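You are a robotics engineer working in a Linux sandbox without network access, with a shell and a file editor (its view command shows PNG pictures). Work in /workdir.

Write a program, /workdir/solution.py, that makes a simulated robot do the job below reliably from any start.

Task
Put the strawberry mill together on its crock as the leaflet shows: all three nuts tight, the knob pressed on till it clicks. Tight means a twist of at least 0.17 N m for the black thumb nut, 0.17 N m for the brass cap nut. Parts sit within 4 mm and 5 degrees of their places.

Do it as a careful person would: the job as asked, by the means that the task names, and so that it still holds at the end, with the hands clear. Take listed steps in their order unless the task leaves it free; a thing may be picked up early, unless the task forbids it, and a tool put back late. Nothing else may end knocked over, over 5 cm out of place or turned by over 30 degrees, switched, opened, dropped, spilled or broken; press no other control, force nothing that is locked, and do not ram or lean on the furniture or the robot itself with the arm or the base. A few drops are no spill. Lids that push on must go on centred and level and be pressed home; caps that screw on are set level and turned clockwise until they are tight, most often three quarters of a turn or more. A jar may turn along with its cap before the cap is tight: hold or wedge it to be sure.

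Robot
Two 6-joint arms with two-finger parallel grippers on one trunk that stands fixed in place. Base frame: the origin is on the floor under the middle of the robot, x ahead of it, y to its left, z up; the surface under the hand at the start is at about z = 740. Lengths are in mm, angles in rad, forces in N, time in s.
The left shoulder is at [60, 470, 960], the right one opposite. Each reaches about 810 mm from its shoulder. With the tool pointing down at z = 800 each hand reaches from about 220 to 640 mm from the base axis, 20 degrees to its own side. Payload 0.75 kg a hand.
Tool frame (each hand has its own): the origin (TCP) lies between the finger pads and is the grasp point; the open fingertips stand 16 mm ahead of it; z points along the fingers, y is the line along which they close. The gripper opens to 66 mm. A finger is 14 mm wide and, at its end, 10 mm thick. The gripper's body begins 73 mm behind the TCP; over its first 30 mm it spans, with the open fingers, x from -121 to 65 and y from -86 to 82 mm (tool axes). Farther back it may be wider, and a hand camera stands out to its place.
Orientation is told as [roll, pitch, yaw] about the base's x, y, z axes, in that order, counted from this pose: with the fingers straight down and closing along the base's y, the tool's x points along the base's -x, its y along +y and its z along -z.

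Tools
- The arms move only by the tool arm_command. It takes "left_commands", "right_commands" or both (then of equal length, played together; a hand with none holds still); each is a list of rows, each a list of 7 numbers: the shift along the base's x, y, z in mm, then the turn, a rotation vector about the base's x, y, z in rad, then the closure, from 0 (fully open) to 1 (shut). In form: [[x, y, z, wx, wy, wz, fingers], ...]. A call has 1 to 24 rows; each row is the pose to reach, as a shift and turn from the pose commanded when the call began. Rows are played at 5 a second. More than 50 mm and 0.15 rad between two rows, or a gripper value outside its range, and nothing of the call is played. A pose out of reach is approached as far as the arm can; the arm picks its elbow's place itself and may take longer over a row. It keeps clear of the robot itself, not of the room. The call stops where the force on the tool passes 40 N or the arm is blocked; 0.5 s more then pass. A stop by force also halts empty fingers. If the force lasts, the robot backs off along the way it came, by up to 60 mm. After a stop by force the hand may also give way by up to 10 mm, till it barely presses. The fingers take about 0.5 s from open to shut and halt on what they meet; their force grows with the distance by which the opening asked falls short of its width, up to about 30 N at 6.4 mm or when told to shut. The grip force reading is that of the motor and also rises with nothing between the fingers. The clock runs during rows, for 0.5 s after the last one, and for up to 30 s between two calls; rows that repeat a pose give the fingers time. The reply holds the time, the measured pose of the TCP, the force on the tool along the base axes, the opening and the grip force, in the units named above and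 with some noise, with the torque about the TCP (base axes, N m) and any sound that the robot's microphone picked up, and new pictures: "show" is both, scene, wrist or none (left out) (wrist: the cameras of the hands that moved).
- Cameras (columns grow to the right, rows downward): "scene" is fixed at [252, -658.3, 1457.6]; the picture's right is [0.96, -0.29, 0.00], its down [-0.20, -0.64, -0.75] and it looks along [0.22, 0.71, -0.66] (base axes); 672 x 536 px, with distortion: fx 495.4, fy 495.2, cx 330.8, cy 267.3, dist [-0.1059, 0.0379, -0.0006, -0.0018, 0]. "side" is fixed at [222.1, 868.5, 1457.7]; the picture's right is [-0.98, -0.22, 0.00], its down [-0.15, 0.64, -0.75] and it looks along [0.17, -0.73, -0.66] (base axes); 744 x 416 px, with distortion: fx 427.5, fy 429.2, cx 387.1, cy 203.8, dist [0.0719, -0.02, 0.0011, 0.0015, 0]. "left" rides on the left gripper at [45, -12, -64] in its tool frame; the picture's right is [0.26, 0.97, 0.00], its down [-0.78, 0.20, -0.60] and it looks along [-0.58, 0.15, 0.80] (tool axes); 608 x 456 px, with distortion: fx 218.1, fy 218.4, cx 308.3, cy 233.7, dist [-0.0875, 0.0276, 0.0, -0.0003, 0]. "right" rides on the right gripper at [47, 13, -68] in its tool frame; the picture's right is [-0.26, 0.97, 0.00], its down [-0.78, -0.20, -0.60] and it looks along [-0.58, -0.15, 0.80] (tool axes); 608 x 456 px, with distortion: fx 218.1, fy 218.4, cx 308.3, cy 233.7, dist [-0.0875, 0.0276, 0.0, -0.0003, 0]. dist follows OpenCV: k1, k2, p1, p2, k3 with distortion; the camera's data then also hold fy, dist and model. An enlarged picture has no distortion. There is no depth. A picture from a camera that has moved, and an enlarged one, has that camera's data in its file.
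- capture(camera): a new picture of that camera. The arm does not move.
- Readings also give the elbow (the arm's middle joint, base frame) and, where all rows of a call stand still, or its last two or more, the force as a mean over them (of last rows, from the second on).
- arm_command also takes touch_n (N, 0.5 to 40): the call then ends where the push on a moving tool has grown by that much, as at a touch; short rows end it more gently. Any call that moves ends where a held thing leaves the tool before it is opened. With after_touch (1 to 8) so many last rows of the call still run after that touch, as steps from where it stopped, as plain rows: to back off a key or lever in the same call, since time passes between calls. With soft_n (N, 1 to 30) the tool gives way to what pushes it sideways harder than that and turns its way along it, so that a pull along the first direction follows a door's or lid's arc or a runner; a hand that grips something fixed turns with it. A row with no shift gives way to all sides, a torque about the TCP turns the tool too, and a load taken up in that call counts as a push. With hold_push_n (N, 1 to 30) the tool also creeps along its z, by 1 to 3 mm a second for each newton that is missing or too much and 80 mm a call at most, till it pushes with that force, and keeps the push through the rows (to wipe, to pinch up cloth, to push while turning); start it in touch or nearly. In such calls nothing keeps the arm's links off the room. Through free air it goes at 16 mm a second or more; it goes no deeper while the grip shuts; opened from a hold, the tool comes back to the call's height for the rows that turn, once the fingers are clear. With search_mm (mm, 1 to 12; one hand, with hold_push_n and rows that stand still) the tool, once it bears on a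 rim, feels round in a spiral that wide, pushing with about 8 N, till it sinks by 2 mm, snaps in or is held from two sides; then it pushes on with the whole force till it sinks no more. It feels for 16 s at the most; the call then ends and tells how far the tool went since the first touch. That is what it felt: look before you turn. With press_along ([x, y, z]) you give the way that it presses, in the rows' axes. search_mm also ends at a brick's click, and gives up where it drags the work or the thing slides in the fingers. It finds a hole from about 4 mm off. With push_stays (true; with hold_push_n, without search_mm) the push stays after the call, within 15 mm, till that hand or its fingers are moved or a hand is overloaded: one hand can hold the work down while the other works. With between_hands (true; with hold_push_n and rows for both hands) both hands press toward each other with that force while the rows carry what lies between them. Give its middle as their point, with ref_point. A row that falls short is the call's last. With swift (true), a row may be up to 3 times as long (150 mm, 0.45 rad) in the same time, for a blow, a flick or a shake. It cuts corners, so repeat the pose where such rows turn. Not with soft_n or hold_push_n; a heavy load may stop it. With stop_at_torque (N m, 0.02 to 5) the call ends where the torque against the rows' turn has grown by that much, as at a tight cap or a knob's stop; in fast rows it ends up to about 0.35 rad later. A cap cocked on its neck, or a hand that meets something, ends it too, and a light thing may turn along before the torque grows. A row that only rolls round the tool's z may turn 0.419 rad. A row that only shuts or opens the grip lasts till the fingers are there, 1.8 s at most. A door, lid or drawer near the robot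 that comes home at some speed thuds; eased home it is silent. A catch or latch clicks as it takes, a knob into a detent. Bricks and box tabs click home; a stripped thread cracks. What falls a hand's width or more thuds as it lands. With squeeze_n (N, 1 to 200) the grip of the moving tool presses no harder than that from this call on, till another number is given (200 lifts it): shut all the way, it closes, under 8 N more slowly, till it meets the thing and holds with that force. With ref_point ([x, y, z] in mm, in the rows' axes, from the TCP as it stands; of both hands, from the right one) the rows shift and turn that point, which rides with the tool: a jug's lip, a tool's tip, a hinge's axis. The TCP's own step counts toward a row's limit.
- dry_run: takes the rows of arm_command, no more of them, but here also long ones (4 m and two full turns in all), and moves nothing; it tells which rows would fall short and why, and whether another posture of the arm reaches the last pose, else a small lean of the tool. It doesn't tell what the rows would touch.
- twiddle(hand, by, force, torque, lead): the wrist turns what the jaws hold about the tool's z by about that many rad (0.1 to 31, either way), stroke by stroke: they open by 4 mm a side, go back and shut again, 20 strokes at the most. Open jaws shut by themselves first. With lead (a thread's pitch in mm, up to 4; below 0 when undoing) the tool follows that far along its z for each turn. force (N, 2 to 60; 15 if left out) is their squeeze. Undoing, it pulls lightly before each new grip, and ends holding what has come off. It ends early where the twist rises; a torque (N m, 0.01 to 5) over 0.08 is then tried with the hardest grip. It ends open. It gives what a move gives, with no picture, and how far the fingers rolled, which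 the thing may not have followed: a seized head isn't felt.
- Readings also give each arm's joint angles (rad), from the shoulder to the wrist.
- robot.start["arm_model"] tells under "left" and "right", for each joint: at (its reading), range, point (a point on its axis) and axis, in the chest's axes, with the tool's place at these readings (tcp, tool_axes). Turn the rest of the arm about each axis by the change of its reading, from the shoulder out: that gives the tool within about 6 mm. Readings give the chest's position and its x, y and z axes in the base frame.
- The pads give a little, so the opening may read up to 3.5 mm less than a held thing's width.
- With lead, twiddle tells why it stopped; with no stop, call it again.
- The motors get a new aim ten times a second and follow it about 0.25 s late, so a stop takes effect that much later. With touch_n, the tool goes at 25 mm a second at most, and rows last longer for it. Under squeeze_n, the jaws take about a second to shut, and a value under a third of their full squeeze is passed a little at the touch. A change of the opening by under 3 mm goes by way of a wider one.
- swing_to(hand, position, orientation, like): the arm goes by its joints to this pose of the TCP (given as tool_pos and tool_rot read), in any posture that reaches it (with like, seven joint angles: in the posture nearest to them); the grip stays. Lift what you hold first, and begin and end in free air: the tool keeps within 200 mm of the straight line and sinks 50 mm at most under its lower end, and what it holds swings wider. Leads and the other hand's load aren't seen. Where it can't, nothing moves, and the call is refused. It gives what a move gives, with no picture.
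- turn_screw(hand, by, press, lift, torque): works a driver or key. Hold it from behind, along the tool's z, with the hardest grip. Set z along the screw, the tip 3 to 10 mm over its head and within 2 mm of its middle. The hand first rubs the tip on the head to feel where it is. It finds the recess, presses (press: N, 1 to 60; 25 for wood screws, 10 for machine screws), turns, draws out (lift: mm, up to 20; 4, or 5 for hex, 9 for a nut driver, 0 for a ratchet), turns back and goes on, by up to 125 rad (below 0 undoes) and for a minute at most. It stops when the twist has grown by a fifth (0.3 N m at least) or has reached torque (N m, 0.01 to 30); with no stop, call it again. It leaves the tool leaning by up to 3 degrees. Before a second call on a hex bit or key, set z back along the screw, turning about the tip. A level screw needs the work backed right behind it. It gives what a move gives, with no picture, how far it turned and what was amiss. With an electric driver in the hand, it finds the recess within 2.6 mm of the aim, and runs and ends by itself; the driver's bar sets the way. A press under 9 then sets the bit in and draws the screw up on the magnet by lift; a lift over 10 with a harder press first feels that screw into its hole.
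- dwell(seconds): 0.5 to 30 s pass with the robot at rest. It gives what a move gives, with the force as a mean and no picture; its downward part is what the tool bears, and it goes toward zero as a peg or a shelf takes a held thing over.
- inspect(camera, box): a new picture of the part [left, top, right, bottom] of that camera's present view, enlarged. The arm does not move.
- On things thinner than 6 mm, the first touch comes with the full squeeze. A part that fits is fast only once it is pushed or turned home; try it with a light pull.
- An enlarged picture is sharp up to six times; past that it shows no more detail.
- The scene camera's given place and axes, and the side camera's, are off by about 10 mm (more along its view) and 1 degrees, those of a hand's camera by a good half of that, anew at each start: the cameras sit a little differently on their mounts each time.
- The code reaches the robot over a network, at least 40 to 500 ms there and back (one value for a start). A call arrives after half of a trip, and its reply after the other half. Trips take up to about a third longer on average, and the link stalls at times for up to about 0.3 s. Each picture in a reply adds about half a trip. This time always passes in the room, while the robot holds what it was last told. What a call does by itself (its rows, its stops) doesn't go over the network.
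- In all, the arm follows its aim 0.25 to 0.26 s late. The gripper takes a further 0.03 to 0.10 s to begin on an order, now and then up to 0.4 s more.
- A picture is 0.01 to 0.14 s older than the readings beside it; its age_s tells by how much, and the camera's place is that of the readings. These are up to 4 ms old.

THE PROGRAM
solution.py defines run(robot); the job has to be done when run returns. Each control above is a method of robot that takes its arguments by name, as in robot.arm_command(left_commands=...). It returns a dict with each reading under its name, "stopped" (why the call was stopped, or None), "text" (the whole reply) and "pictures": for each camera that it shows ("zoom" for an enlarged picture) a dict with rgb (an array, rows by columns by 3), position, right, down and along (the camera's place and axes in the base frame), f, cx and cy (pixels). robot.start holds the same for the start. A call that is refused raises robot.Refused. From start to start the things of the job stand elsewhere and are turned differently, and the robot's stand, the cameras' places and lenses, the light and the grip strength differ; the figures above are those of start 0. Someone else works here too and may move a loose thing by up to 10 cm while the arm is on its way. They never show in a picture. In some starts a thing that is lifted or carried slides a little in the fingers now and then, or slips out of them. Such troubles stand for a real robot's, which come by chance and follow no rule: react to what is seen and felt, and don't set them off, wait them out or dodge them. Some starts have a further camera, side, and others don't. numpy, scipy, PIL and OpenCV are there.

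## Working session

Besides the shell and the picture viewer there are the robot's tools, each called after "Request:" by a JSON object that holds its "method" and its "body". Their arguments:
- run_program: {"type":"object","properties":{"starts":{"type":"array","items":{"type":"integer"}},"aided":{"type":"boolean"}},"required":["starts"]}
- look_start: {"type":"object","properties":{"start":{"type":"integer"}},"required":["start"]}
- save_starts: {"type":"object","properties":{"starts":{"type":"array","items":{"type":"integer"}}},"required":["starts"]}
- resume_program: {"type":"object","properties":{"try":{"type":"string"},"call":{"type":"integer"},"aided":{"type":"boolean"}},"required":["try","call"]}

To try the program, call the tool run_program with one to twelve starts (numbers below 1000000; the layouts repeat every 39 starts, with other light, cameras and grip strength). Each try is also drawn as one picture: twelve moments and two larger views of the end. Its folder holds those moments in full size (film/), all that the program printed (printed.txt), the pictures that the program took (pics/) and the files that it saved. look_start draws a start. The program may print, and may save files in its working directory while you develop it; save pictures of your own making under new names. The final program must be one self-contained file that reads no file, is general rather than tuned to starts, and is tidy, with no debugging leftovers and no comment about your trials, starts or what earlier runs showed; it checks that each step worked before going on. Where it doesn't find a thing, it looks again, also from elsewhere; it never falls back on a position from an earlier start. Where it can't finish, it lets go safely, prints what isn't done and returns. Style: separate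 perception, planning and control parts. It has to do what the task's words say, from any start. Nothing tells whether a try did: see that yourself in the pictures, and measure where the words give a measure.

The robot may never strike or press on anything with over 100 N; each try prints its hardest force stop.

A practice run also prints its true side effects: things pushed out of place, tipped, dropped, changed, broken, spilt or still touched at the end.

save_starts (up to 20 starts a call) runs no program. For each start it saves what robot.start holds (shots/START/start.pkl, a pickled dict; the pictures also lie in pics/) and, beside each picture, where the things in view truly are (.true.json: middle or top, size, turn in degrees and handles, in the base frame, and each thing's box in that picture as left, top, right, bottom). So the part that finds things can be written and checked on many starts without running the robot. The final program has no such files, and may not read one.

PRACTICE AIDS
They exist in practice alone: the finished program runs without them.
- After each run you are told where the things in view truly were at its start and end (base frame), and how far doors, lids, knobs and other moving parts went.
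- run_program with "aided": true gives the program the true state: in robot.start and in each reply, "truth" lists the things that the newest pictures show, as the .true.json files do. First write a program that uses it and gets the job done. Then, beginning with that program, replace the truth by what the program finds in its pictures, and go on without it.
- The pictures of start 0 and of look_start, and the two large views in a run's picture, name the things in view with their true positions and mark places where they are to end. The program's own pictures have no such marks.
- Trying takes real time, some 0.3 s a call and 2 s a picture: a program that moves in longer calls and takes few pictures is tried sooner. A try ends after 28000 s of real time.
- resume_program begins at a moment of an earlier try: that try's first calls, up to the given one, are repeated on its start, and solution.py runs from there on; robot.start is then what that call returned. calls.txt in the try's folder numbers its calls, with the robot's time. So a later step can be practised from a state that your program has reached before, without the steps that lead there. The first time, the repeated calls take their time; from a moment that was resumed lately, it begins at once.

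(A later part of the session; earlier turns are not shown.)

Request:
{"method": "run_program", "body": {"starts": [0,1,2,3,5,7,9,10,12,14,16,23], "aided": true}}

```text
start 0: the program ran to its end; ended at 118 s after 68 calls; force stops 0; side effects: none; picture: runs/008_start0/film.png
truly, at the start (base frame, mm): stoneware crock middle [507.0, 45.0, 795.0], turned 165.0 degrees; mill hopper middle [552.0, 467.0, 775.0], turned -95.0 degrees; sieve disc middle [369.0, 451.0, 754.0], turned 96.0 degrees; mill paddle middle [322.0, 53.0, 773.0], turned -3.0 degrees; red bridge bar middle [434.0, -213.0, 759.0], turned -1.0 degrees; mill crank middle [425.0, -318.0, 757.0], turned -93.0 degrees; black thumb nut middle [344.0, -103.0, 747.0], turned -62.0 degrees; black thumb nut middle [404.0, -167.0, 751.0], turned 153.0 degrees; brass cap nut middle [337.0, -21.0, 748.0], turned 6.0 degrees; red crank knob middle [462.0, -93.0, 757.0], turned -96.0 degrees; yellow hopper tray middle [459.0, 405.0, 749.0], turned -84.0 degrees; yellow crank tray middle [433.0, -263.0, 748.0], turned -91.0 degrees
truly, at the end (base frame, mm): stoneware crock middle [507.0, 45.0, 795.0], turned 165.0 degrees; mill hopper middle [552.0, 467.0, 775.0], turned -95.0 degrees; sieve disc middle [369.0, 451.0, 754.0], turned 96.0 degrees; mill paddle middle [322.0, 53.0, 773.0], turned -3.0 degrees; red bridge bar middle [434.0, -213.0, 759.0], turned -1.0 degrees; mill crank middle [425.0, -318.0, 757.0], turned -93.0 degrees; black thumb nut middle [344.0, -103.0, 747.0], turned -62.0 degrees; black thumb nut middle [404.0, -167.0, 751.0], turned 153.0 degrees; brass cap nut middle [337.0, -21.0, 748.0], turned 6.0 degrees; red crank knob middle [462.0, -93.0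, 757.0], turned -96.0 degrees; yellow hopper tray middle [459.0, 405.0, 749.0], turned -84.0 degrees; yellow crank tray middle [433.0, -263.0, 748.0], turned -91.0 degrees
[ 0.4 -1.5  2.5  0.1 -0.3  0.3]
[-1.4 -2.3 -5.5  0.5  0.6 -0. ]
[ 3.2  0.5  1.7 -0.3 -0.4  0.6]
[-2.3  0.8 -2.3 -0.3  0.5 -0. ]
[ 2.4  1.3  2.   0.1 -0.   0.3]
[ 3.7  1.6  5.6 -0.5 -0.9  0.3]
[4.1 6.  0.5 0.1 0.1 0.7]
stoneware crock 20 [ 3.8  3.   1.4 -0.  -0.2  0.4]
stoneware crock 25 [-1.3  1.8 -3.4 -0.1  0.6  0.2]
mill hopper 10 [ 1.8 -4.5  3.1 -0.1 -0.2 -0.6]
none mill hopper 45 0 0
mill hopper 20 [-0.4  6.4 -3.   0.6  0.2  0.3]
mill hopper 20 [ 2.1 -1.3  0.3 -1.   0.2 -0.1]
mill hopper 15 [-0.5  3.5 -2.7  0.2  1.   0.5]
mill hopper 15 [ 1.9  1.9  1.3 -0.4 -0.1  0.1]
mill hopper 20 [-0.8  4.3 -5.   0.   0.7  0.7]
[ 1.4  1.3  2.1  0.3  0.  -0.1]
[-1.   0.3  0.6 -0.3  0.2  0.8]
[ 0.4  0.4  0.2  0.3 -0.2  0.1]
[-5.6 -0.5 -3.3  0.3  0.9 -0.2]
[ 1.9  3.6  0.6 -0.2 -0.2  0.4]
[ 3.2  0.6  5.5  0.2 -0.9  0.1]
[ 4.5 -3.4  0.9  0.  -0.2 -0.8]
stoneware crock 28 [ 6.  -1.   1.9  0.1 -0.5 -0.6]
stoneware crock 25 [-1.9 -3.7 -4.2  0.1  0.8 -0.2]
red bridge bar 10 [-3.  -0.8 -1.4 -0.3  0.7  0.2]
none red bridge bar 45 0 0
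red bridge bar 20 [-2.6  1.9 -0.5  0.6  0.2  0.3]
red bridge bar 20 [ 3.2 -4.4 -1.1 -1.1 -0.4 -0.5]
red bridge bar 15 [-0.8 -1.9 -4.  -0.5  0.6  0.2]
red bridge bar 15 [-0.3 -2.4 -5.2 -0.2  0.7 -0.2]
red bridge bar 20 [-0.6 -0.8 -5.1 -0.7  0.7 -0.3]

start 1: the program ran to its end; ended at 100 s after 68 calls; force stops 0; side effects: none; picture: runs/008_start1/film.png
truly, at the start (base frame, mm): stoneware crock middle [573.0, 48.0, 795.0], turned -13.0 degrees; mill hopper middle [579.0, 278.0, 775.0], turned -178.0 degrees; sieve disc middle [407.0, 312.0, 754.0], turned -94.0 degrees; mill paddle middle [375.0, -37.0, 773.0], turned 12.0 degrees; red bridge bar middle [505.0, -255.0, 759.0], turned 0.0 degrees; mill crank middle [545.0, -158.0, 761.0], turned -117.0 degrees; black thumb nut middle [361.0, -203.0, 751.0], turned 86.0 degrees; black thumb nut middle [357.0, -462.0, 747.0], turned -163.0 degrees; brass cap nut middle [626.0, -144.0, 748.0], turned 124.0 degrees; red crank knob middle [447.0, -463.0, 757.0], turned -23.0 degrees; yellow hopper tray middle [498.0, 319.0, 749.0], turned -84.0 degrees; yellow crank tray middle [505.0, -305.0, 748.0], turned -90.0 degrees
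truly, at the end (base frame, mm): stoneware crock middle [573.0, 48.0, 795.0], turned -13.0 degrees; mill hopper middle [579.0, 278.0, 775.0], turned -178.0 degrees; sieve disc middle [407.0, 312.0, 754.0], turned -94.0 degrees; mill paddle middle [375.0, -37.0, 773.0], turned 12.0 degrees; red bridge bar middle [505.0, -255.0, 759.0], turned 0.0 degrees; mill crank middle [545.0, -158.0, 761.0], turned -117.0 degrees; black thumb nut middle [361.0, -203.0, 751.0], turned 86.0 degrees; black thumb nut middle [357.0, -462.0, 747.0], turned -163.0 degrees; brass cap nut middle [626.0, -144.0, 748.0], turned 124.0 degrees; red crank knob middle [447.0, -463.0, 757.0], turned -23.0 degrees; yellow hopper tray middle [498.0, 319.0, 749.0], turned -84.0 degrees; yellow crank tray middle [505.0, -305.0, 748.0], turned -90.0 degrees
[ 0.3  0.6  1.6 -0.2  0.3  0.6]
[-0.2  0.4  0.5 -0.1  0.1  0.5]
[-0.5 -0.6  0.7  0.1 -0.1 -0.1]
[-1.  -0.7 -2.7  0.   0.8 -0.2]
[-1.4 -1.4 -1.3  0.   0.5 -0.1]
[ 0.7  2.6  3.4 -0.4 -0.5  0.3]
[ 4.8  4.5  2.  -0.3 -0.2  0.7]
stoneware crock 28 [ 1.3 -0.7  2.9 -0.4 -0.3 -0.1]
stoneware crock 25 [-0.2  1.3 -0.8  0.   0.2 -0. ]
mill hopper 10 [ 0.4 -1.3 -0.7  0.   0.1 -0.6]
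none mill hopper 45 0 0
mill hopper 20 [ 1.6  6.8 -1.3  0.3 -0.4  0.8]
mill hopper 20 [ 0.5 -4.9  3.2 -0.7 -0.2 -0.1]
mill hopper 15 [ 0.3  2.5 -0.8 -0.   0.5  0.3]
mill hopper 15 [ 2.3  1.7  1.  -0.2 -0.3 -0. ]
mill hopper 20 [ 0.5  1.8 -3.7  0.3  0.3  0.2]
[ 0.9  0.7  1.8  0.3 -0.1 -0.4]
[ 0.5  0.6  1.6  0.2 -0.3  0.1]
[-0.2  0.4  1.8  0.3  0.  -0.7]
[-3.   2.6 -2.  -0.2  0.4  0. ]
[-0.5  3.2  3.6  0.1 -0.5  0.3]
[-0.9 -1.5  3.4 -0.2 -0.5  0.4]
[-0.2 -2.9  3.4  0.   0.2 -0.2]
stoneware crock 36 [ 3.7 -2.4  3.8  0.4 -0.6 -0. ]
stoneware crock 29 [-2.   2.   4.6  0.2 -0.4  0. ]
red bridge bar 10 [-3.6  2.4  0.8  0.2  0.6  0.8]
none red bridge bar 45 0 0
red bridge bar 20 [-3.6  4.7  0.3  0.5  0.6  0.3]
red bridge bar 20 [ 1.4 -4.4  1.6 -0.9  0.1 -0.4]
red bridge bar 15 [-1.8  2.2  0.2 -0.   0.7  0.4]
red bridge bar 15 [-0.4  0.7 -0.4 -0.3  0.7  0. ]
red bridge bar 20 [ 1.8 -0.7 -0.1 -0.6  1.1 -0.2]

start 2: the program ran to its end; ended at 94 s after 69 calls; force stops 0; side effects: none; picture: runs/008_start2/film.png
truly, at the start (base frame, mm): stoneware crock middle [545.0, 156.0, 795.0], turned 105.0 degrees; mill hopper middle [533.0, 482.0, 775.0], turned -107.0 degrees; sieve disc middle [363.0, 539.0, 754.0], turned 88.0 degrees; mill paddle middle [309.0, 232.0, 773.0], turned 137.0 degrees; red bridge bar middle [440.0, -85.0, 759.0], turned 2.0 degrees; mill crank middle [294.0, -183.0, 765.0], turned 62.0 degrees; black thumb nut middle [339.0, -225.0, 751.0], turned 102.0 degrees; black thumb nut middle [419.0, -305.0, 747.0], turned -33.0 degrees; brass cap nut middle [408.0, 62.0, 748.0], turned -114.0 degrees; red crank knob middle [522.0, -36.0, 761.0], turned 94.0 degrees; yellow crank tray middle [442.0, -135.0, 748.0], turned -88.0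 degrees; yellow hopper tray middle [446.0, 481.0, 749.0], turned -92.0 degrees
truly, at the end (base frame, mm): stoneware crock middle [545.0, 156.0, 795.0], turned 105.0 degrees; mill hopper middle [533.0, 482.0, 775.0], turned -107.0 degrees; sieve disc middle [363.0, 539.0, 754.0], turned 88.0 degrees; mill paddle middle [309.0, 232.0, 773.0], turned 137.0 degrees; red bridge bar middle [440.0, -85.0, 759.0], turned 2.0 degrees; mill crank middle [294.0, -183.0, 765.0], turned 62.0 degrees; black thumb nut middle [339.0, -225.0, 751.0], turned 102.0 degrees; black thumb nut middle [419.0, -305.0, 747.0], turned -33.0 degrees; brass cap nut middle [408.0, 62.0, 748.0], turned -114.0 degrees; red crank knob middle [522.0, -36.0, 761.0], turned 94.0 degrees; yellow hopper tray middle [446.0, 481.0, 749.0], turned -92.0 degrees
[-0.6 -0.2  3.2 -0.2 -0.   0.4]
[ 1.  -2.7 -2.4  0.4  0.1  0. ]
[-0.2  1.8  2.8 -0.4 -0.2 -0. ]
[-1.   1.2 -2.3  0.1  0.5  0.2]
[ 0.3  0.1  3.9  0.1 -1.  -0.4]
[-0.8  1.8  4.8 -0.5 -0.6  0.2]
[ 2.7  3.2  4.  -0.1 -0.3  0.7]
stoneware crock 20 [-4.3 -1.6 -0.1  0.2 -0.  -0.1]
stoneware crock 25 [-1.1  0.6  0.6  0.3  0.2  0.3]
mill hopper 10 [ 1.3 -3.   4.3  0.1 -0.2 -0.7]
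none mill hopper 45 0 0
mill hopper 20 [ 0.3  6.  -4.   0.9  0.3  0.2]
mill hopper 20 [ 1.1 -3.1  0.6 -0.7 -0.2 -0.2]
mill hopper 15 [-2.8  2.5 -5.9 -0.5  1.1  0.4]
mill hopper 15 [ 1.   3.7 -0.9  0.  -0.2  0.3]
mill hopper 20 [-1.8  3.2 -6.9 -0.1  0.8  0.1]
[ 0.4  0.4 -0.3 -0.   0.1 -0.4]
[-1.4 -0.2  0.1 -0.   0.4  0.1]
[ 2.8 -0.1  0.8  0.4 -0.1 -0.8]
[-0.2  1.7 -1.1  0.1  0.1 -0.2]
[-1.1 -0.4 -0.9  0.1  0.8  0.1]
[ 1.8 -5.6  3.1 -0.  -0.5 -0.3]
[ 7.  -2.3  1.9  0.4 -0.4 -0.7]
stoneware crock 44 [ 3.5 -5.7  2.3  0.2 -0.  -0.7]
stoneware crock 41 [-1.5 -2.7  5.4  0.5 -0.  -0.2]
red bridge bar 10 [ 1.5 -0.6 -1.2 -0.  -0.1 -0. ]
none red bridge bar 45 0 0
red bridge bar 20 [-1.7  1.5 -0.5  0.2  0.3  0.1]
red bridge bar 20 [ 2.7 -4.8 -2.1 -0.6 -0.3 -0.5]
red bridge bar 15 [-0.1 -0.7 -0.9 -0.3  0.1  0.2]
red bridge bar 15 [ 0.4 -2.3 -1.6 -0.   0.2 -0.2]
red bridge bar 20 [ 1.3 -1.9 -2.7 -0.5  0.4  0. ]

start 3: the program ran to its end; ended at 100 s after 68 calls; force stops 0; side effects: none; picture: runs/008_start3/film.png
truly, at the start (base frame, mm): stoneware crock middle [402.0, -48.0, 795.0], turned 46.0 degrees; mill hopper middle [502.0, 350.0, 775.0], turned -91.0 degrees; sieve disc middle [348.0, 408.0, 754.0], turned 89.0 degrees; mill paddle middle [444.0, 152.0, 773.0], turned 88.0 degrees; red bridge bar middle [455.0, -255.0, 759.0], turned 0.0 degrees; mill crank middle [473.0, -213.0, 764.0], turned 1.0 degrees; black thumb nut middle [498.0, -462.0, 747.0], turned 139.0 degrees; black thumb nut middle [324.0, -240.0, 751.0], turned 155.0 degrees; brass cap nut middle [639.0, -236.0, 748.0], turned 140.0 degrees; red crank knob middle [642.0, -453.0, 757.0], turned -43.0 degrees; yellow crank tray middle [455.0, -305.0, 748.0], turned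 -90.0 degrees; yellow hopper tray middle [432.0, 352.0, 749.0], turned -91.0 degrees
truly, at the end (base frame, mm): stoneware crock middle [402.0, -48.0, 795.0], turned 46.0 degrees; mill hopper middle [502.0, 350.0, 775.0], turned -91.0 degrees; sieve disc middle [348.0, 408.0, 754.0], turned 89.0 degrees; mill paddle middle [444.0, 152.0, 773.0], turned 88.0 degrees; red bridge bar middle [455.0, -255.0, 759.0], turned 0.0 degrees; mill crank middle [473.0, -213.0, 764.0], turned 1.0 degrees; black thumb nut middle [498.0, -462.0, 747.0], turned 139.0 degrees; black thumb nut middle [324.0, -240.0, 751.0], turned 155.0 degrees; brass cap nut middle [639.0, -236.0, 748.0], turned 140.0 degrees; red crank knob middle [642.0, -453.0, 757.0], turned -43.0 degrees; yellow hopper tray middle [432.0, 352.0, 749.0], turned -91.0 degrees; yellow crank tray middle [455.0, -305.0, 748.0], turned -90.0 degrees
[-0.3  0.7 -0.2 -0.1  0.4  0.2]
[ 1.4  1.7 -0.6  0.2  0.1  0.8]
[ 1.3 -0.   1.5 -0.2 -0.1 -0.1]
[ 0.2 -2.6 -1.6  0.2  0.3  0.1]
[ 0.9 -2.  -0.1 -0.4 -0.4 -0.1]
[ 2.5  3.9  2.4 -0.2 -0.5  0.4]
[1.8 5.1 0.6 0.  0.  0.7]
stoneware crock 20 [ 4.3  1.7  0.8 -0.  -0.2  0.6]
stoneware crock 25 [-1.2  1.3 -3.5 -0.   0.3 -0.1]
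mill hopper 10 [ 1.  -1.7 -0.3 -0.1  0.2 -0.5]
none mill hopper 45 0 0
mill hopper 20 [ 2.2  5.1 -1.9  0.5 -0.1  0.3]
mill hopper 20 [ 0.1 -1.8  0.6 -0.7  0.3  0.2]
mill hopper 15 [ 0.8  2.5 -3.9  0.3  0.7  0.6]
mill hopper 15 [ 1.2  0.4 -0.7  0.3 -0.1 -0.1]
mill hopper 20 [ 0.8  0.6 -6.   0.2  0.9  0.2]
[-1.4 -0.   3.4  0.2 -0.3 -0.5]
[-0.5  0.4 -2.4 -0.5  0.4 -0.2]
[-1.3  0.2  3.8  0.4 -0.1 -0.2]
[-1.8  1.8  0.6 -0.   0.2  0.3]
[-1.1  0.5  3.7  0.1 -0.6  0.1]
[ 0.3 -2.5  5.5  0.1 -0.6 -0.2]
[ 2.3 -3.9  4.1  0.4 -0.3 -0.2]
stoneware crock 20 [ 1.4 -2.8  2.2  0.2 -0.1 -0.2]
stoneware crock 25 [-1.9 -0.5 -1.1 -0.4  0.3 -0.4]
red bridge bar 10 [-2.8  0.4  1.5 -0.1 -0.1  1.1]
none red bridge bar 45 0 0
red bridge bar 20 [-3.1  2.6 -0.8  0.4  0.6  0.1]
red bridge bar 20 [ 1.1 -3.5  0.7 -0.8 -0.4 -0.2]
red bridge bar 15 [-3.1 -0.3 -0.8 -0.1  0.6  0.3]
red bridge bar 15 [-3.1 -1.2 -1.9  0.   1.  -0.1]
red bridge bar 20 [-2.  -3.  -2.5 -0.7  0.8 -0.1]

start 5: the program ran to its end; ended at 110 s after 69 calls; force stops 0; side effects: none; picture: runs/008_start5/film.png
truly, at the start (base frame, mm): stoneware crock middle [421.0, 132.0, 795.0], turned 130.0 degrees; mill hopper middle [523.0, 465.0, 775.0], turned -101.0 degrees; sieve disc middle [381.0, 548.0, 754.0], turned 79.0 degrees; mill paddle middle [324.0, 443.0, 777.0], turned -125.0 degrees; red bridge bar middle [458.0, -166.0, 759.0], turned 1.0 degrees; mill crank middle [566.0, -295.0, 769.0], turned 36.0 degrees; black thumb nut middle [426.0, -46.0, 747.0], turned -4.0 degrees; black thumb nut middle [516.0, -318.0, 751.0], turned 8.0 degrees; brass cap nut middle [314.0, -366.0, 748.0], turned -17.0 degrees; red crank knob middle [319.0, -63.0, 757.0], turned 91.0 degrees; yellow crank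 tray middle [459.0, -216.0, 748.0], turned -90.0 degrees; yellow hopper tray middle [454.0, 478.0, 749.0], turned -101.0 degrees; mill leaflet middle [749.0, 82.0, 873.0], turned -88.0 degrees
truly, at the end (base frame, mm): stoneware crock middle [421.0, 132.0, 795.0], turned 130.0 degrees; mill hopper middle [523.0, 465.0, 775.0], turned -101.0 degrees; sieve disc middle [381.0, 548.0, 754.0], turned 79.0 degrees; mill paddle middle [324.0, 443.0, 777.0], turned -125.0 degrees; red bridge bar middle [458.0, -166.0, 759.0], turned 1.0 degrees; mill crank middle [566.0, -295.0, 769.0], turned 36.0 degrees; black thumb nut middle [426.0, -46.0, 747.0], turned -4.0 degrees; black thumb nut middle [516.0, -318.0, 751.0], turned 8.0 degrees; brass cap nut middle [314.0, -366.0, 748.0], turned -17.0 degrees; red crank knob middle [319.0, -63.0, 757.0], turned 91.0 degrees; yellow hopper tray middle [454.0, 478.0, 749.0], turned -101.0 degrees; yellow crank tray middle [459.0, -216.0, 748.0], turned -90.0 degrees
[-0.5  1.2  3.6  0.1 -0.2  0.2]
[-0.7  0.4 -5.3  0.6  0.9  0. ]
[ 0.5 -0.   1.3 -0.7 -0.1  0.2]
[-1.6 -2.6 -2.4  0.3  0.3 -0.4]
[-1.6 -2.3  2.5 -0.2 -0.2 -0.3]
[ 1.3  4.5  2.  -0.  -0.3  0.4]
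[ 1.7  4.9  1.7 -0.1 -0.2  0.7]
stoneware crock 20 [-0.8  6.4 -1.9  0.7  0.4  0.4]
stoneware crock 25 [-1.1  1.3 -3.8  0.8  0.6  0.2]
mill hopper 10 [-0.8  0.5  1.7 -0.  -0.2 -0.6]
none mill hopper 45 0 0
mill hopper 20 [-3.5  5.6 -1.8  0.9  0.2  0.5]
mill hopper 20 [ 1.5 -2.   5.2 -0.8 -0.1  0.8]
mill hopper 15 [-0.1  0.5 -1.6  0.3  0.8  0.4]
mill hopper 15 [ 2.6 -1.8  3.9 -0.2  0.3 -0.2]
mill hopper 20 [-1.  -1.2 -6.4  0.1  0.9  0.2]
[ 0.8 -1.6  1.5  0.5  0.1 -0.3]
[ 1.8 -1.6  0.  -0.2 -0.1 -0.7]
[-0.4 -2.1  1.   0.  -0.1 -0.4]
[-2.6  0.7 -3.   0.   0.4 -0. ]
[ 1.9  1.3  1.1 -0.   0.1  0.2]
[ 1.2 -1.   7.2  0.2 -0.7  0.1]
[ 2.9 -4.   2.4  0.5 -0.4 -0.7]
stoneware crock 32 [ 3.6 -4.3  3.1 -0.   0.1 -0.8]
stoneware crock 25 [-1.1 -0.2  3.4  0.2 -0.3 -0.1]
red bridge bar 10 [-3.   0.1  0.2 -0.   0.2  0.4]
none red bridge bar 45 0 0
red bridge bar 20 [-2.6  3.8 -0.1  0.5  0.4  0.2]
red bridge bar 20 [ 2.8 -5.4  1.1 -1.  -0.2 -0. ]
red bridge bar 15 [-1.5 -0.7 -0.  -0.2  0.6  0.1]
red bridge bar 15 [-0.9 -0.9 -1.5 -0.4  0.7  0.1]
red bridge bar 20 [-0.7 -1.1 -2.8 -0.4  0.5 -0.4]

start 7: the program ran to its end; ended at 111 s after 68 calls; force stops 0; side effects: none; picture: runs/008_start7/film.png
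truly, at the start (base frame, mm): stoneware crock middle [472.0, 14.0, 795.0], turned 94.0 degrees; mill hopper middle [660.0, 385.0, 775.0], turned 10.0 degrees; sieve disc middle [472.0, 438.0, 754.0], turned 93.0 degrees; mill paddle middle [406.0, 203.0, 773.0], turned 114.0 degrees; red bridge bar middle [555.0, -205.0, 759.0], turned 0.0 degrees; mill crank middle [640.0, 36.0, 753.0], turned 135.0 degrees; black thumb nut middle [565.0, -293.0, 751.0], turned 118.0 degrees; black thumb nut middle [585.0, -9.0, 747.0], turned 146.0 degrees; brass cap nut middle [367.0, -217.0, 748.0], turned 120.0 degrees; red crank knob middle [413.0, -417.0, 757.0], turned -19.0 degrees; yellow crank tray middle [555.0, -255.0, 748.0], turned -90.0 degrees
truly, at the end (base frame, mm): stoneware crock middle [472.0, 14.0, 795.0], turned 94.0 degrees; mill hopper middle [660.0, 385.0, 775.0], turned 10.0 degrees; sieve disc middle [472.0, 438.0, 754.0], turned 93.0 degrees; mill paddle middle [406.0, 203.0, 773.0], turned 114.0 degrees; red bridge bar middle [555.0, -205.0, 759.0], turned 0.0 degrees; mill crank middle [640.0, 36.0, 753.0], turned 135.0 degrees; black thumb nut middle [565.0, -293.0, 751.0], turned 118.0 degrees; black thumb nut middle [585.0, -9.0, 747.0], turned 146.0 degrees; brass cap nut middle [367.0, -217.0, 748.0], turned 120.0 degrees; red crank knob middle [413.0, -417.0, 757.0], turned -19.0 degrees; yellow hopper tray middle [560.0, 388.0, 749.0], turned -87.0 degrees; yellow crank tray middle [555.0, -255.0, 748.0], turned -90.0 degrees
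[-0.7  2.1  4.1 -0.3 -0.4  0.7]
[ 0.6 -0.6 -4.6  0.5  0.1  0.7]
[ 4.8  0.3  3.4 -0.5 -0.3  0.2]
[-0.8  0.8 -4.6  0.5  0.6 -0.3]
[ 0.8 -1.4  1.7 -0.3  0.   0.2]
[ 2.8  3.6  2.9 -0.1 -0.4  0.2]
[-0.8  7.7 -2.3  0.4  0.4  0.7]
stoneware crock 20 [ 3.1  5.5  4.6 -0.2 -0.3  0.6]
stoneware crock 25 [-1.7  1.2  0.1  0.1  0.3  0.2]
mill hopper 14 [ 0.3 -4.9  3.3 -0.2 -0.2 -0.6]
none mill hopper 45 0 0
mill hopper 20 [-0.3  9.2 -2.6  0.4  0.5  1. ]
mill hopper 20 [ 0.8 -5.2  3.2 -0.7  0.  -0.6]
mill hopper 15 [-0.6  5.3 -4.  -0.3  0.8  0.8]
mill hopper 15 [ 1.1  5.4 -3.  -0.4 -0.6  0.2]
mill hopper 20 [-3.4  4.8 -3.1 -0.  -0.   1.2]
[-0.4 -1.2  2.2 -0.   0.2 -0.5]
[ 0.9 -1.8 -3.3 -0.6  0.5 -0.4]
[ 0.5 -1.1  1.8  0.2 -0.   0. ]
[-1.6  0.  -0.3 -0.1  0.  -0.1]
[ 3.2  1.7 -0.6 -0.1 -0.4  0.2]
[-0.6 -2.2  4.1  0.1 -0.6 -0.2]
[ 2.8 -3.2  5.  -0.   0.  -0.5]
stoneware crock 24 [ 2.8 -2.8  0.5 -0.  -0.2 -0.5]
stoneware crock 25 [-1.3 -1.9 -2.1 -0.   0.1 -0.2]
red bridge bar 10 [-0.8  3.2  2.2 -0.   0.1  0.2]
none red bridge bar 45 0 0
red bridge bar 20 [-1.   3.6 -1.2  0.5  0.4  0.3]
red bridge bar 20 [ 1.6 -6.  -1.5 -0.8 -0.1 -0.7]
red bridge bar 15 [-2.4  0.6 -4.2 -0.8  0.3  0. ]
red bridge bar 15 [-0.9 -0.9 -4.3  0.4  0.2 -0.1]
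red bridge bar 20 [ 0.8 -0.3 -2.8 -0.4 -0.  -0.3]

start 9: the program ran to its end; ended at 96 s after 68 calls; force stops 0; side effects: none; picture: runs/008_start9/film.png
truly, at the start (base frame, mm): stoneware crock middle [424.0, 68.0, 795.0], turned 160.0 degrees; mill hopper middle [562.0, 348.0, 775.0], turned 91.0 degrees; sieve disc middle [414.0, 425.0, 754.0], turned 93.0 degrees; mill paddle middle [628.0, 45.0, 773.0], turned 17.0 degrees; red bridge bar middle [482.0, -241.0, 759.0], turned 5.0 degrees; mill crank middle [412.0, -446.0, 753.0], turned 6.0 degrees; black thumb nut middle [593.0, -296.0, 751.0], turned 27.0 degrees; black thumb nut middle [340.0, -67.0, 747.0], turned -16.0 degrees; brass cap nut middle [582.0, -187.0, 752.0], turned 62.0 degrees; red crank knob middle [429.0, -369.0, 761.0], turned 9.0 degrees; yellow hopper tray middle [502.0, 375.0, 749.0], turned -87.0 degrees; yellow crank tray middle [487.0, -290.0, 748.0], turned -85.0 degrees
truly, at the end (base frame, mm): stoneware crock middle [424.0, 68.0, 795.0], turned 160.0 degrees; mill hopper middle [562.0, 348.0, 775.0], turned 91.0 degrees; sieve disc middle [414.0, 425.0, 754.0], turned 93.0 degrees; mill paddle middle [628.0, 45.0, 773.0], turned 17.0 degrees; red bridge bar middle [482.0, -241.0, 759.0], turned 5.0 degrees; mill crank middle [412.0, -446.0, 753.0], turned 6.0 degrees; black thumb nut middle [593.0, -296.0, 751.0], turned 27.0 degrees; black thumb nut middle [340.0, -67.0, 747.0], turned -16.0 degrees; brass cap nut middle [582.0, -187.0, 752.0], turned 62.0 degrees; red crank knob middle [429.0, -369.0, 761.0], turned 9.0 degrees; yellow hopper tray middle [502.0, 375.0, 749.0], turned -87.0 degrees; yellow crank tray middle [487.0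, -290.0, 748.0], turned -85.0 degrees
[ 1.2  0.1  1.8 -0.1  0.2  0.1]
[-0.2  1.4  0.2 -0.1  0.1  0.2]
[-0.7  0.9  4.  -0.1  0.  -0.3]
[ 0.3  0.4 -7.1  0.2  0.1  0. ]
[-0.5 -2.1  3.1 -0.2 -0.3  0.2]
[ 1.4  1.8  3.9  0.2 -0.5  0.1]
[ 3.6  2.2  4.8 -0.2  0.   0.9]
stoneware crock 20 [-1.9  3.  -9.   0.9  0.6  0.4]
stoneware crock 25 [-1.3 -0.2 -2.7  0.4  0.3  0.3]
mill hopper 10 [-1.3 -3.8  2.7  0.1 -0.4 -1. ]
none mill hopper 45 0 0
mill hopper 20 [ 0.1  4.  -0.7  0.5 -0.3  0.3]
mill hopper 20 [-1.6 -7.6  6.  -0.9 -0.5 -0.4]
mill hopper 15 [-2.3  0.3 -1.1  0.   1.  -0.2]
mill hopper 15 [ 0.2 -1.3  3.4  0.   0.3 -0.4]
mill hopper 20 [-1.3 -0.3 -5.7  0.4  0.4 -0.1]
[ 0.6 -1.8  2.3  0.2 -0.3 -0.2]
[ 1.4  0.6 -2.3 -0.8  0.6 -0.6]
[-2.   1.5  0.9  0.5 -0.2 -0.2]
[-2.6  0.  -5.2 -0.4  0.7  0.4]
[-0.9  1.8  3.4  0.  -0.1  0.1]
[-1.5 -1.1  4.6  0.1 -0.5 -0.1]
[ 2.1 -3.7  4.1  0.5 -0.3 -0.5]
stoneware crock 24 [ 2.8 -5.2  3.2  0.4 -0.4 -0.6]
stoneware crock 25 [-0.9 -2.1 10.5 -0.  -0.3 -0.8]
red bridge bar 10 [-1.4  4.5  3.   0.4 -0.2  1.4]
none red bridge bar 45 0 0
red bridge bar 20 [-3.3  5.1  4.5  1.2  0.5  0.1]
red bridge bar 20 [ 1.5 -5.2  0.2 -1.1 -0.1 -0.6]
red bridge bar 15 [-1.4 -0.5 -0.8 -0.1  0.8  0.3]
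red bridge bar 15 [-0.3 -0.5 -2.  -0.3  1.1 -0.2]
red bridge bar 20 [ 1.3 -0.3 -1.4 -0.7  1.  -0.6]

start 10: the program ran to its end; ended at 91 s after 70 calls; force stops 0; side effects: none; picture: runs/008_start10/film.png
truly, at the start (base frame, mm): stoneware crock middle [557.0, 0.0, 795.0], turned -1.0 degrees; mill hopper middle [705.0, 357.0, 775.0], turned -76.0 degrees; sieve disc middle [538.0, 388.0, 754.0], turned 168.0 degrees; mill paddle middle [451.0, 143.0, 773.0], turned -174.0 degrees; red bridge bar middle [596.0, -273.0, 759.0], turned -1.0 degrees; mill crank middle [578.0, -186.0, 757.0], turned 176.0 degrees; black thumb nut middle [452.0, -164.0, 747.0], turned 56.0 degrees; black thumb nut middle [491.0, -362.0, 751.0], turned -46.0 degrees; brass cap nut middle [505.0, -313.0, 752.0], turned 91.0 degrees; red crank knob middle [623.0, -121.0, 757.0], turned -65.0 degrees; yellow crank tray middle [595.0, -323.0, 748.0], turned -91.0 degrees; yellow hopper tray middle [600.0, 334.0, 749.0], turned -91.0 degrees
truly, at the end (base frame, mm): stoneware crock middle [557.0, 0.0, 795.0], turned -1.0 degrees; mill hopper middle [705.0, 357.0, 775.0], turned -76.0 degrees; sieve disc middle [538.0, 388.0, 754.0], turned 168.0 degrees; mill paddle middle [451.0, 143.0, 773.0], turned -174.0 degrees; red bridge bar middle [596.0, -273.0, 759.0], turned -1.0 degrees; mill crank middle [578.0, -186.0, 757.0], turned 176.0 degrees; black thumb nut middle [452.0, -164.0, 747.0], turned 56.0 degrees; black thumb nut middle [491.0, -362.0, 751.0], turned -46.0 degrees; brass cap nut middle [505.0, -313.0, 752.0], turned 91.0 degrees; red crank knob middle [623.0, -121.0, 757.0], turned -65.0 degrees; yellow hopper tray middle [600.0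, 334.0, 749.0], turned -91.0 degrees; yellow crank tray middle [595.0, -323.0, 748.0], turned -91.0 degrees
[ 2.6  1.1  1.6 -0.3 -0.1  0.7]
[-0.8  1.3 -1.4  0.1 -0.1  0. ]
[ 2.8  2.6 -0.5 -0.2 -0.   0.1]
[-1.8  0.6 -4.2  0.5  0.7 -0.4]
[ 0.4 -0.3  2.  -0.3 -0.4  0. ]
[ 1.   6.8  4.5  0.1 -0.4  0.5]
[ 3.   4.9  2.7 -0.5  0.   0.9]
stoneware crock 28 [ 4.5  2.5  2.7 -0.7 -0.4  0.6]
stoneware crock 25 [-0.8  2.3  3.1 -0.1  0.4  0.3]
mill hopper 22 [-2.  -5.   0.5  0.1 -0.2 -0.7]
mill hopper 45 [-3.7  4.3 -2.3  0.   0.1  0.3]
mill hopper 24 [ 4.3  6.5  8.3  0.2 -0.5  0.7]
mill hopper 24 [-1.  -5.6 -4.4 -0.4 -0.2 -1.2]
mill hopper 15 [ 0.   4.7 -3.1 -0.9  0.6  0.9]
mill hopper 19 [ 1.4  3.8  3.1 -0.2 -1.3  0. ]
mill hopper 20 [ 0.2  4.2  6.6 -0.5  0.3  0.4]
[ 1.2 -3.   1.8  0.2 -0.  -0.6]
[ 0.7 -2.9  0.3 -0.1 -0.  -0.8]
[-1.8  3.8  2.7  0.4 -0.  -0.1]
[-2.6  1.4 -1.7 -0.5  0.7  0.2]
[-0.5  3.3 -0.6  0.1 -0.3  0.3]
[-0.7 -3.4  1.6 -0.3 -0.5  0.1]
[ 0.  -2.   0.5 -0.2  0.3 -0.3]
stoneware crock 28 [ 3.2 -4.8  0.3 -0.  -0.3 -0.4]
stoneware crock 25 [-2.6 -1.8  2.6 -0.   0.3  0.1]
red bridge bar 10 [-3.1  4.1 -1.3 -0.1  0.3  0.8]
none red bridge bar 45 0 0
red bridge bar 20 [-1.9  5.7  1.5  0.2  0.4  0.5]
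red bridge bar 20 [ 1.7 -4.5 -0.6 -0.3 -0.2 -0.7]
red bridge bar 15 [-1.6  2.1  0.9 -0.2  0.1  0.4]
red bridge bar 15 [-0.2  0.2 -0.9  0.1  0.3  0.1]
red bridge bar 20 [-3.2 -0.8 -2.9 -0.2  0.3  0.2]

start 12: the program ran to its end; ended at 94 s after 69 calls; force stops 0; side effects: none; picture: runs/008_start12/film.png
truly, at the start (base frame, mm): stoneware crock middle [369.0, 162.0, 795.0], turned -92.0 degrees; mill hopper middle [519.0, 471.0, 775.0], turned -84.0 degrees; sieve disc middle [561.0, 79.0, 750.0], turned -144.0 degrees; mill paddle middle [346.0, 424.0, 778.0], turned 35.0 degrees; red bridge bar middle [455.0, -155.0, 759.0], turned 0.0 degrees; mill crank middle [470.0, -336.0, 764.0], turned -104.0 degrees; black thumb nut middle [355.0, -360.0, 747.0], turned -88.0 degrees; black thumb nut middle [575.0, -111.0, 751.0], turned 60.0 degrees; brass cap nut middle [275.0, -94.0, 748.0], turned -98.0 degrees; red crank knob middle [425.0, -58.0, 757.0], turned 88.0 degrees; yellow crank tray middle [455.0, -205.0, 748.0], turned -90.0 degrees; mill leaflet middle [755.0, 72.0, 873.0], turned -88.0 degrees; yellow hopper tray middle [449.0, 463.0, 749.0], turned -84.0 degrees
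truly, at the end (base frame, mm): stoneware crock middle [369.0, 162.0, 795.0], turned -92.0 degrees; mill hopper middle [519.0, 471.0, 775.0], turned -84.0 degrees; sieve disc middle [561.0, 79.0, 750.0], turned -144.0 degrees; mill paddle middle [346.0, 424.0, 778.0], turned 35.0 degrees; red bridge bar middle [455.0, -155.0, 759.0], turned 0.0 degrees; mill crank middle [470.0, -336.0, 764.0], turned -104.0 degrees; black thumb nut middle [355.0, -360.0, 747.0], turned -88.0 degrees; black thumb nut middle [575.0, -111.0, 751.0], turned 60.0 degrees; brass cap nut middle [275.0, -94.0, 748.0], turned -98.0 degrees; red crank knob middle [425.0, -58.0, 757.0], turned 88.0 degrees; yellow hopper tray middle [449.0, 463.0, 749.0], turned -84.0 degrees; yellow crank tray middle [455.0, -205.0, 748.0], turned -90.0 degrees
[ 0.2 -0.4  2.1 -0.1  0.1  0.2]
[-0.5  0.2  1.2 -0.  -0.2  0. ]
[ 0.4 -2.   1.3 -0.3  0.3  0. ]
[-3.1 -1.1 -4.6  0.2  0.6  0. ]
[-0.5 -1.6  2.5 -0.1 -0.2  0.1]
[-0.7  1.9  2.5 -0.  -0.2 -0.1]
[ 2.7  2.4  3.3 -0.1 -0.3  0.4]
stoneware crock 20 [-1.   0.4 -3.6  0.4  0.3 -0. ]
stoneware crock 25 [-0.2 -0.1 -4.3  0.6  0.5  0. ]
mill hopper 10 [ 0.1 -1.3  1.7 -0.2  0.  -0.7]
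none mill hopper 45 0 0
mill hopper 20 [-0.3  4.3 -1.4  0.6 -0.   0.4]
mill hopper 20 [ 0.7 -4.   1.9 -1.1 -0.4 -0. ]
mill hopper 15 [-3.   3.  -4.6 -0.2  1.4  0.2]
mill hopper 15 [-2.1  3.8 -0.5 -0.1 -0.1  0.1]
mill hopper 20 [-3.9  2.9 -6.2 -0.3  1.1  0.7]
[ 1.5 -0.5  2.7  0.2 -0.1 -0.1]
[-1.5 -2.5  2.4  0.4 -0.3 -0.4]
[-0.8 -0.8  1.1  0.3  0.3 -0.2]
[-1.   1.6 -2.3 -0.3  0.5  0.4]
[ 0.2  1.2  1.4 -0.1 -0.2 -0.2]
[ 0.1 -1.7  2.2  0.3 -0.5 -0.3]
[ 1.2 -5.   2.1 -0.1  0.1 -0.8]
stoneware crock 32 [ 2.  -2.7  1.7 -0.2  0.1 -0.7]
stoneware crock 25 [-2.7  0.2  2.3  0.1  0.4 -0.3]
red bridge bar 10 [-4.4  2.5 -0.4  0.1  0.7  0.5]
none red bridge bar 45 0 0
red bridge bar 20 [-4.6  4.4 -0.8  0.4  0.5  0.4]
red bridge bar 20 [ 3.1 -3.  -0.2 -1.2 -0.3  0. ]
red bridge bar 15 [-0.1  2.4 -1.2 -0.3  0.5  0.1]
red bridge bar 15 [ 1.1  2.9 -1.4 -0.5  0.5 -0.1]
red bridge bar 20 [ 2.3  2.8 -3.5 -0.7  0.5  0.4]

start 14: the program ran to its end; ended at 105 s after 68 calls; force stops 0; side effects: none; picture: runs/008_start14/film.png
truly, at the start (base frame, mm): stoneware crock middle [556.0, -97.0, 795.0], turned 0.0 degrees; mill hopper middle [640.0, 313.0, 775.0], turned 150.0 degrees; sieve disc middle [437.0, 307.0, 754.0], turned -122.0 degrees; mill paddle middle [416.0, 92.0, 773.0], turned -134.0 degrees; red bridge bar middle [555.0, -305.0, 759.0], turned 0.0 degrees; mill crank middle [474.0, -370.0, 757.0], turned -83.0 degrees; black thumb nut middle [562.0, -405.0, 751.0], turned -120.0 degrees; black thumb nut middle [694.0, -126.0, 747.0], turned 9.0 degrees; brass cap nut middle [485.0, -519.0, 748.0], turned -62.0 degrees; red crank knob middle [746.0, -375.0, 757.0], turned 162.0 degrees; teal t-shirt middle [614.0, 780.0, 742.0]; yellow crank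 tray middle [555.0, -355.0, 748.0], turned -90.0 degrees; yellow hopper tray middle [548.0, 292.0, 749.0], turned -90.0 degrees
truly, at the end (base frame, mm): stoneware crock middle [556.0, -97.0, 795.0], turned 0.0 degrees; mill hopper middle [640.0, 313.0, 775.0], turned 150.0 degrees; sieve disc middle [437.0, 307.0, 754.0], turned -122.0 degrees; mill paddle middle [416.0, 92.0, 773.0], turned -134.0 degrees; red bridge bar middle [555.0, -305.0, 759.0], turned 0.0 degrees; mill crank middle [474.0, -370.0, 757.0], turned -83.0 degrees; black thumb nut middle [562.0, -405.0, 751.0], turned -120.0 degrees; black thumb nut middle [694.0, -126.0, 747.0], turned 9.0 degrees; brass cap nut middle [485.0, -519.0, 748.0], turned -62.0 degrees; red crank knob middle [746.0, -375.0, 757.0], turned 162.0 degrees; yellow crank tray middle [555.0, -355.0, 748.0], turned -90.0 degrees; yellow hopper tray middle [548.0, 292.0, 749.0], turned -90.0 degrees
[ 2.   0.1  1.9  0.1 -0.3 -0.6]
[-2.9  3.2  2.1  0.  -0.1 -0.2]
[ 0.   0.1  2.  -0.5 -0.1  0.1]
[-1.2 -0.5 -1.   0.2  0.3 -0.2]
[-1.2 -0.5  5.2  0.  -0.3 -0.3]
[-1.   1.4  3.5 -0.2 -0.4  0. ]
[ 0.7  5.4  3.6 -0.  -0.3  0.4]
stoneware crock 40 [ 1.   4.6  4.5 -0.4 -0.6 -0.1]
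stoneware crock 33 [-2.   2.7 10.6 -0.3 -0.3  0.2]
mill hopper 14 [-4.4 -1.5 11.9 -0.3 -0.2 -0.3]
none mill hopper 45 0 0
mill hopper 20 [ 0.9  7.4  0.1  0.4 -0.1  0.8]
mill hopper 20 [ 0.8 -5.   2.5 -0.8 -0.1 -0.3]
mill hopper 15 [-1.8  3.2 -2.4 -0.3  0.3  0.6]
mill hopper 15 [ 0.9  2.   2.4 -0.2  0.1  0.1]
mill hopper 20 [-2.   3.  -3.5  0.1  0.1  0.3]
[ 0.2 -0.3  3.9  0.1 -0.4 -0.2]
[-1.7  1.2 -4.4 -0.6  0.7  0.4]
[ 0.9  0.7  3.1  0.7 -0.3 -0.4]
[-1.   0.8 -1.7 -0.1  0.  -0. ]
[-0.1  0.6  4.6  0.3 -0.6  0. ]
[ 0.2 -2.   4.2 -0.  -0.5 -0.2]
[ 0.1 -3.   4.   0.5 -0.3 -0.2]
stoneware crock 20 [-2.9  1.2  4.5  0.3 -0.2  0.2]
stoneware crock 25 [-0.6 -1.6  1.5  0.1  0.1 -0.2]
red bridge bar 10 [-0.5  2.7  3.5  0.1  0.   0.3]
none red bridge bar 45 0 0
red bridge bar 20 [-2.1  3.9  0.   0.6  0.3  0.1]
red bridge bar 20 [ 0.6 -4.5  0.6 -1.1 -0.2 -0.2]
red bridge bar 15 [-0.9  1.  -0.4 -0.   0.2  0.1]
red bridge bar 15 [-1.1  0.1 -1.5 -0.2  0.3 -0. ]
red bridge bar 20 [-2.   1.8 -4.1 -0.3  0.8 -0. ]

start 16: the program ran to its end; ended at 90 s after 68 calls; force stops 0; side effects: none; picture: runs/008_start16/film.png
truly, at the start (base frame, mm): stoneware crock middle [608.0, -47.0, 795.0], turned -167.0 degrees; mill hopper middle [626.0, 288.0, 775.0], turned -88.0 degrees; sieve disc middle [452.0, 300.0, 754.0], turned 86.0 degrees; mill paddle middle [445.0, 189.0, 777.0], turned -94.0 degrees; red bridge bar middle [555.0, -305.0, 759.0], turned 0.0 degrees; mill crank middle [403.0, -499.0, 753.0], turned 149.0 degrees; black thumb nut middle [472.0, -424.0, 751.0], turned 62.0 degrees; black thumb nut middle [471.0, -530.0, 747.0], turned 163.0 degrees; brass cap nut middle [683.0, -394.0, 752.0], turned -101.0 degrees; red crank knob middle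 [420.0, -196.0, 757.0], turned -115.0 degrees; yellow crank tray middle [555.0, -355.0, 748.0], turned -90.0 degrees; yellow hopper tray middle [534.0, 240.0, 749.0], turned -94.0 degrees
truly, at the end (base frame, mm): stoneware crock middle [608.0, -47.0, 795.0], turned -167.0 degrees; mill hopper middle [626.0, 288.0, 775.0], turned -88.0 degrees; sieve disc middle [452.0, 300.0, 754.0], turned 86.0 degrees; mill paddle middle [445.0, 189.0, 777.0], turned -94.0 degrees; red bridge bar middle [555.0, -305.0, 759.0], turned 0.0 degrees; mill crank middle [403.0, -499.0, 753.0], turned 149.0 degrees; black thumb nut middle [472.0, -424.0, 751.0], turned 62.0 degrees; black thumb nut middle [471.0, -530.0, 747.0], turned 163.0 degrees; brass cap nut middle [683.0, -394.0, 752.0], turned -101.0 degrees; red crank knob middle [420.0, -196.0, 757.0], turned -115.0 degrees; yellow crank tray middle [555.0, -355.0, 748.0], turned -90.0 degrees; yellow hopper tray middle [534.0, 240.0, 749.0], turned -94.0 degrees
[ 0.8 -0.3  0.2  0.   0.1  0.3]
[ 0.7 -1.   1.  -0.3  0.4  0.5]
[-0.5 -1.6  0.2  0.2  0.1  0.4]
[-2.8 -1.8 -4.5  0.2  1.2 -0.1]
[-1.  -0.6 -1.8 -0.1  0.3 -0.2]
[-0.8  1.6 -0.1 -0.  -0.   0.2]
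[ 1.7  5.   0.5 -0.   0.4  0.4]
stoneware crock 40 [ 2.3  0.8  3.3 -0.4 -0.1  0.1]
stoneware crock 33 [-1.8  1.  -0.1 -0.4  0.4  0.2]
mill hopper 14 [-1.4 -1.   1.3 -0.  -0.4 -0.5]
none mill hopper 45 0 0
mill hopper 20 [ 3.3  7.1  0.6  0.7 -0.2  0.8]
mill hopper 20 [-0.7 -4.8  0.5 -0.8  0.3 -0.5]
mill hopper 15 [ 0.   4.5 -4.3 -0.1  0.6  0.7]
mill hopper 15 [ 0.5  3.2 -2.2 -0.3 -0.7  0.4]
mill hopper 20 [-2.6  5.3 -2.7 -0.2  0.1  0.6]
[ 0.3 -0.3  2.2  0.1 -0.2 -0.2]
[ 0.5  0.6 -3.9 -0.5  0.4  0.2]
[ 1.4 -0.1  2.4  0.3 -0.4 -0.3]
[-1.5  0.9 -0.6  0.2  0.2  0.4]
[ 0.5  0.3 -1.1 -0.1  0.1  0.2]
[ 0.5 -1.   4.1  0.2 -0.5 -0.2]
[ 2.9 -4.3  4.2  0.1 -0.5 -0.2]
stoneware crock 32 [-0.6  2.   5.6  0.5 -0.6  0.2]
stoneware crock 25 [-0.6  0.4  4.4 -0.1 -0.4  0.1]
red bridge bar 10 [-1.   3.2  1.8  0.3  0.   0.5]
none red bridge bar 45 0 0
red bridge bar 20 [-1.3  5.2  3.1  0.9  0.1  0.1]
red bridge bar 20 [ 1.  -4.7  0.8 -1.3 -0.2 -0.3]
red bridge bar 15 [-2.   3.2 -1.5 -0.5  0.6  0.6]
red bridge bar 15 [ 0.   2.  -2.3 -0.2  0.5  0.6]
red bridge bar 20 [-0.3  2.  -3.8 -0.2  0.4  0.3]

start 23: the program ran to its end; ended at 106 s after 68 calls; force stops 0; side effects: none; picture: runs/008_start23/film.png
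truly, at the start (base frame, mm): stoneware crock middle [517.0, 172.0, 795.0], turned 28.0 degrees; mill hopper middle [581.0, 495.0, 775.0], turned 5.0 degrees; sieve disc middle [412.0, 511.0, 754.0], turned 84.0 degrees; mill paddle middle [401.0, 400.0, 777.0], turned -96.0 degrees; red bridge bar middle [505.0, -155.0, 759.0], turned 0.0 degrees; mill crank middle [371.0, -371.0, 753.0], turned 35.0 degrees; black thumb nut middle [679.0, -287.0, 747.0], turned -31.0 degrees; black thumb nut middle [440.0, -343.0, 747.0], turned 3.0 degrees; brass cap nut middle [363.0, -264.0, 752.0], turned 121.0 degrees; red crank knob middle [373.0, -179.0, 761.0], turned 168.0 degrees; yellow crank tray middle [505.0, -205.0, 748.0], turned -90.0 degrees
truly, at the end (base frame, mm): stoneware crock middle [517.0, 172.0, 795.0], turned 28.0 degrees; mill hopper middle [581.0, 495.0, 775.0], turned 5.0 degrees; sieve disc middle [412.0, 511.0, 754.0], turned 84.0 degrees; mill paddle middle [401.0, 400.0, 777.0], turned -96.0 degrees; red bridge bar middle [505.0, -155.0, 759.0], turned 0.0 degrees; mill crank middle [371.0, -371.0, 753.0], turned 35.0 degrees; black thumb nut middle [679.0, -287.0, 747.0], turned -31.0 degrees; black thumb nut middle [440.0, -343.0, 747.0], turned 3.0 degrees; brass cap nut middle [363.0, -264.0, 752.0], turned 121.0 degrees; red crank knob middle [373.0, -179.0, 761.0], turned 168.0 degrees; yellow hopper tray middle [491.0, 448.0, 749.0], turned -96.0 degrees
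[ 1.  -1.1  2.3 -0.2 -0.3  0.2]
[-1.9  1.2  1.  -0.4 -0.1  0.1]
[-1.8  0.8  3.4 -0.6 -0.3 -0. ]
[-0.7  1.  -3.5  0.1  0.5 -0.1]
[ 0.9  2.2  2.  -0.  -0.4  0.2]
[-0.4  2.2  2.8 -0.1 -0.5  0.3]
[-0.4  5.4  2.5 -0.2 -0.1  0.3]
stoneware crock 20 [-5.4 -0.1  1.5 -0.2  0.2 -0.2]
stoneware crock 25 [-0.2  1.5 -0.4  0.5  0.5  0.1]
mill hopper 10 [ 3.5 -1.5  6.1 -0.4 -0.5 -0.4]
none mill hopper 45 0 0
mill hopper 20 [-2.3  4.5 -5.4  0.1  0.6  0.4]
mill hopper 20 [ 3.2 -1.7  1.1 -0.7 -0.5  0.1]
mill hopper 15 [-2.2  4.2 -4.9 -0.5  0.9  0.7]
mill hopper 15 [-0.8  4.8 -1.8 -0.1 -0.5  0.5]
mill hopper 20 [-4.8  5.1 -6.8 -0.2  0.2  0.3]
[ 0.9  1.4  2.5 -0.1 -0.1 -0.1]
[-1.5  0.2  0.4  0.2 -0.1 -0.3]
[ 2.2 -2.8  1.3  0.1 -0.1 -0.1]
[ 0.2  1.4 -4.1 -0.4  0.4  0.2]
[-0.9  0.6  0.7  0.1 -0.   0.2]
[ 1.5 -1.5  2.2 -0.2 -0.3 -0.3]
[ 3.2 -5.  -2.5 -0.1  0.3 -0.5]
stoneware crock 44 [ 7.8 -2.3  2.7  0.4 -0.1 -0.7]
stoneware crock 37 [ 0.  -3.  -3.8  0.5  0.7  0. ]
red bridge bar 10 [-2.  -1.   7.5  0.4  0.4  1.1]
none red bridge bar 45 0 0
red bridge bar 20 [-1.3  2.8  3.2  0.8  0.3 -0.5]
red bridge bar 20 [ 5.4 -5.7  2.3 -0.4 -0.4 -0.9]
red bridge bar 15 [-0.2 -2.  -0.3 -0.1  0.1 -0.4]
red bridge bar 15 [ 1.1 -2.8 -0.  -0.3  0.6 -0.7]
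red bridge bar 20 [ 2.7 -0.3 -0.6 -0.6  0.7 -0. ]
```

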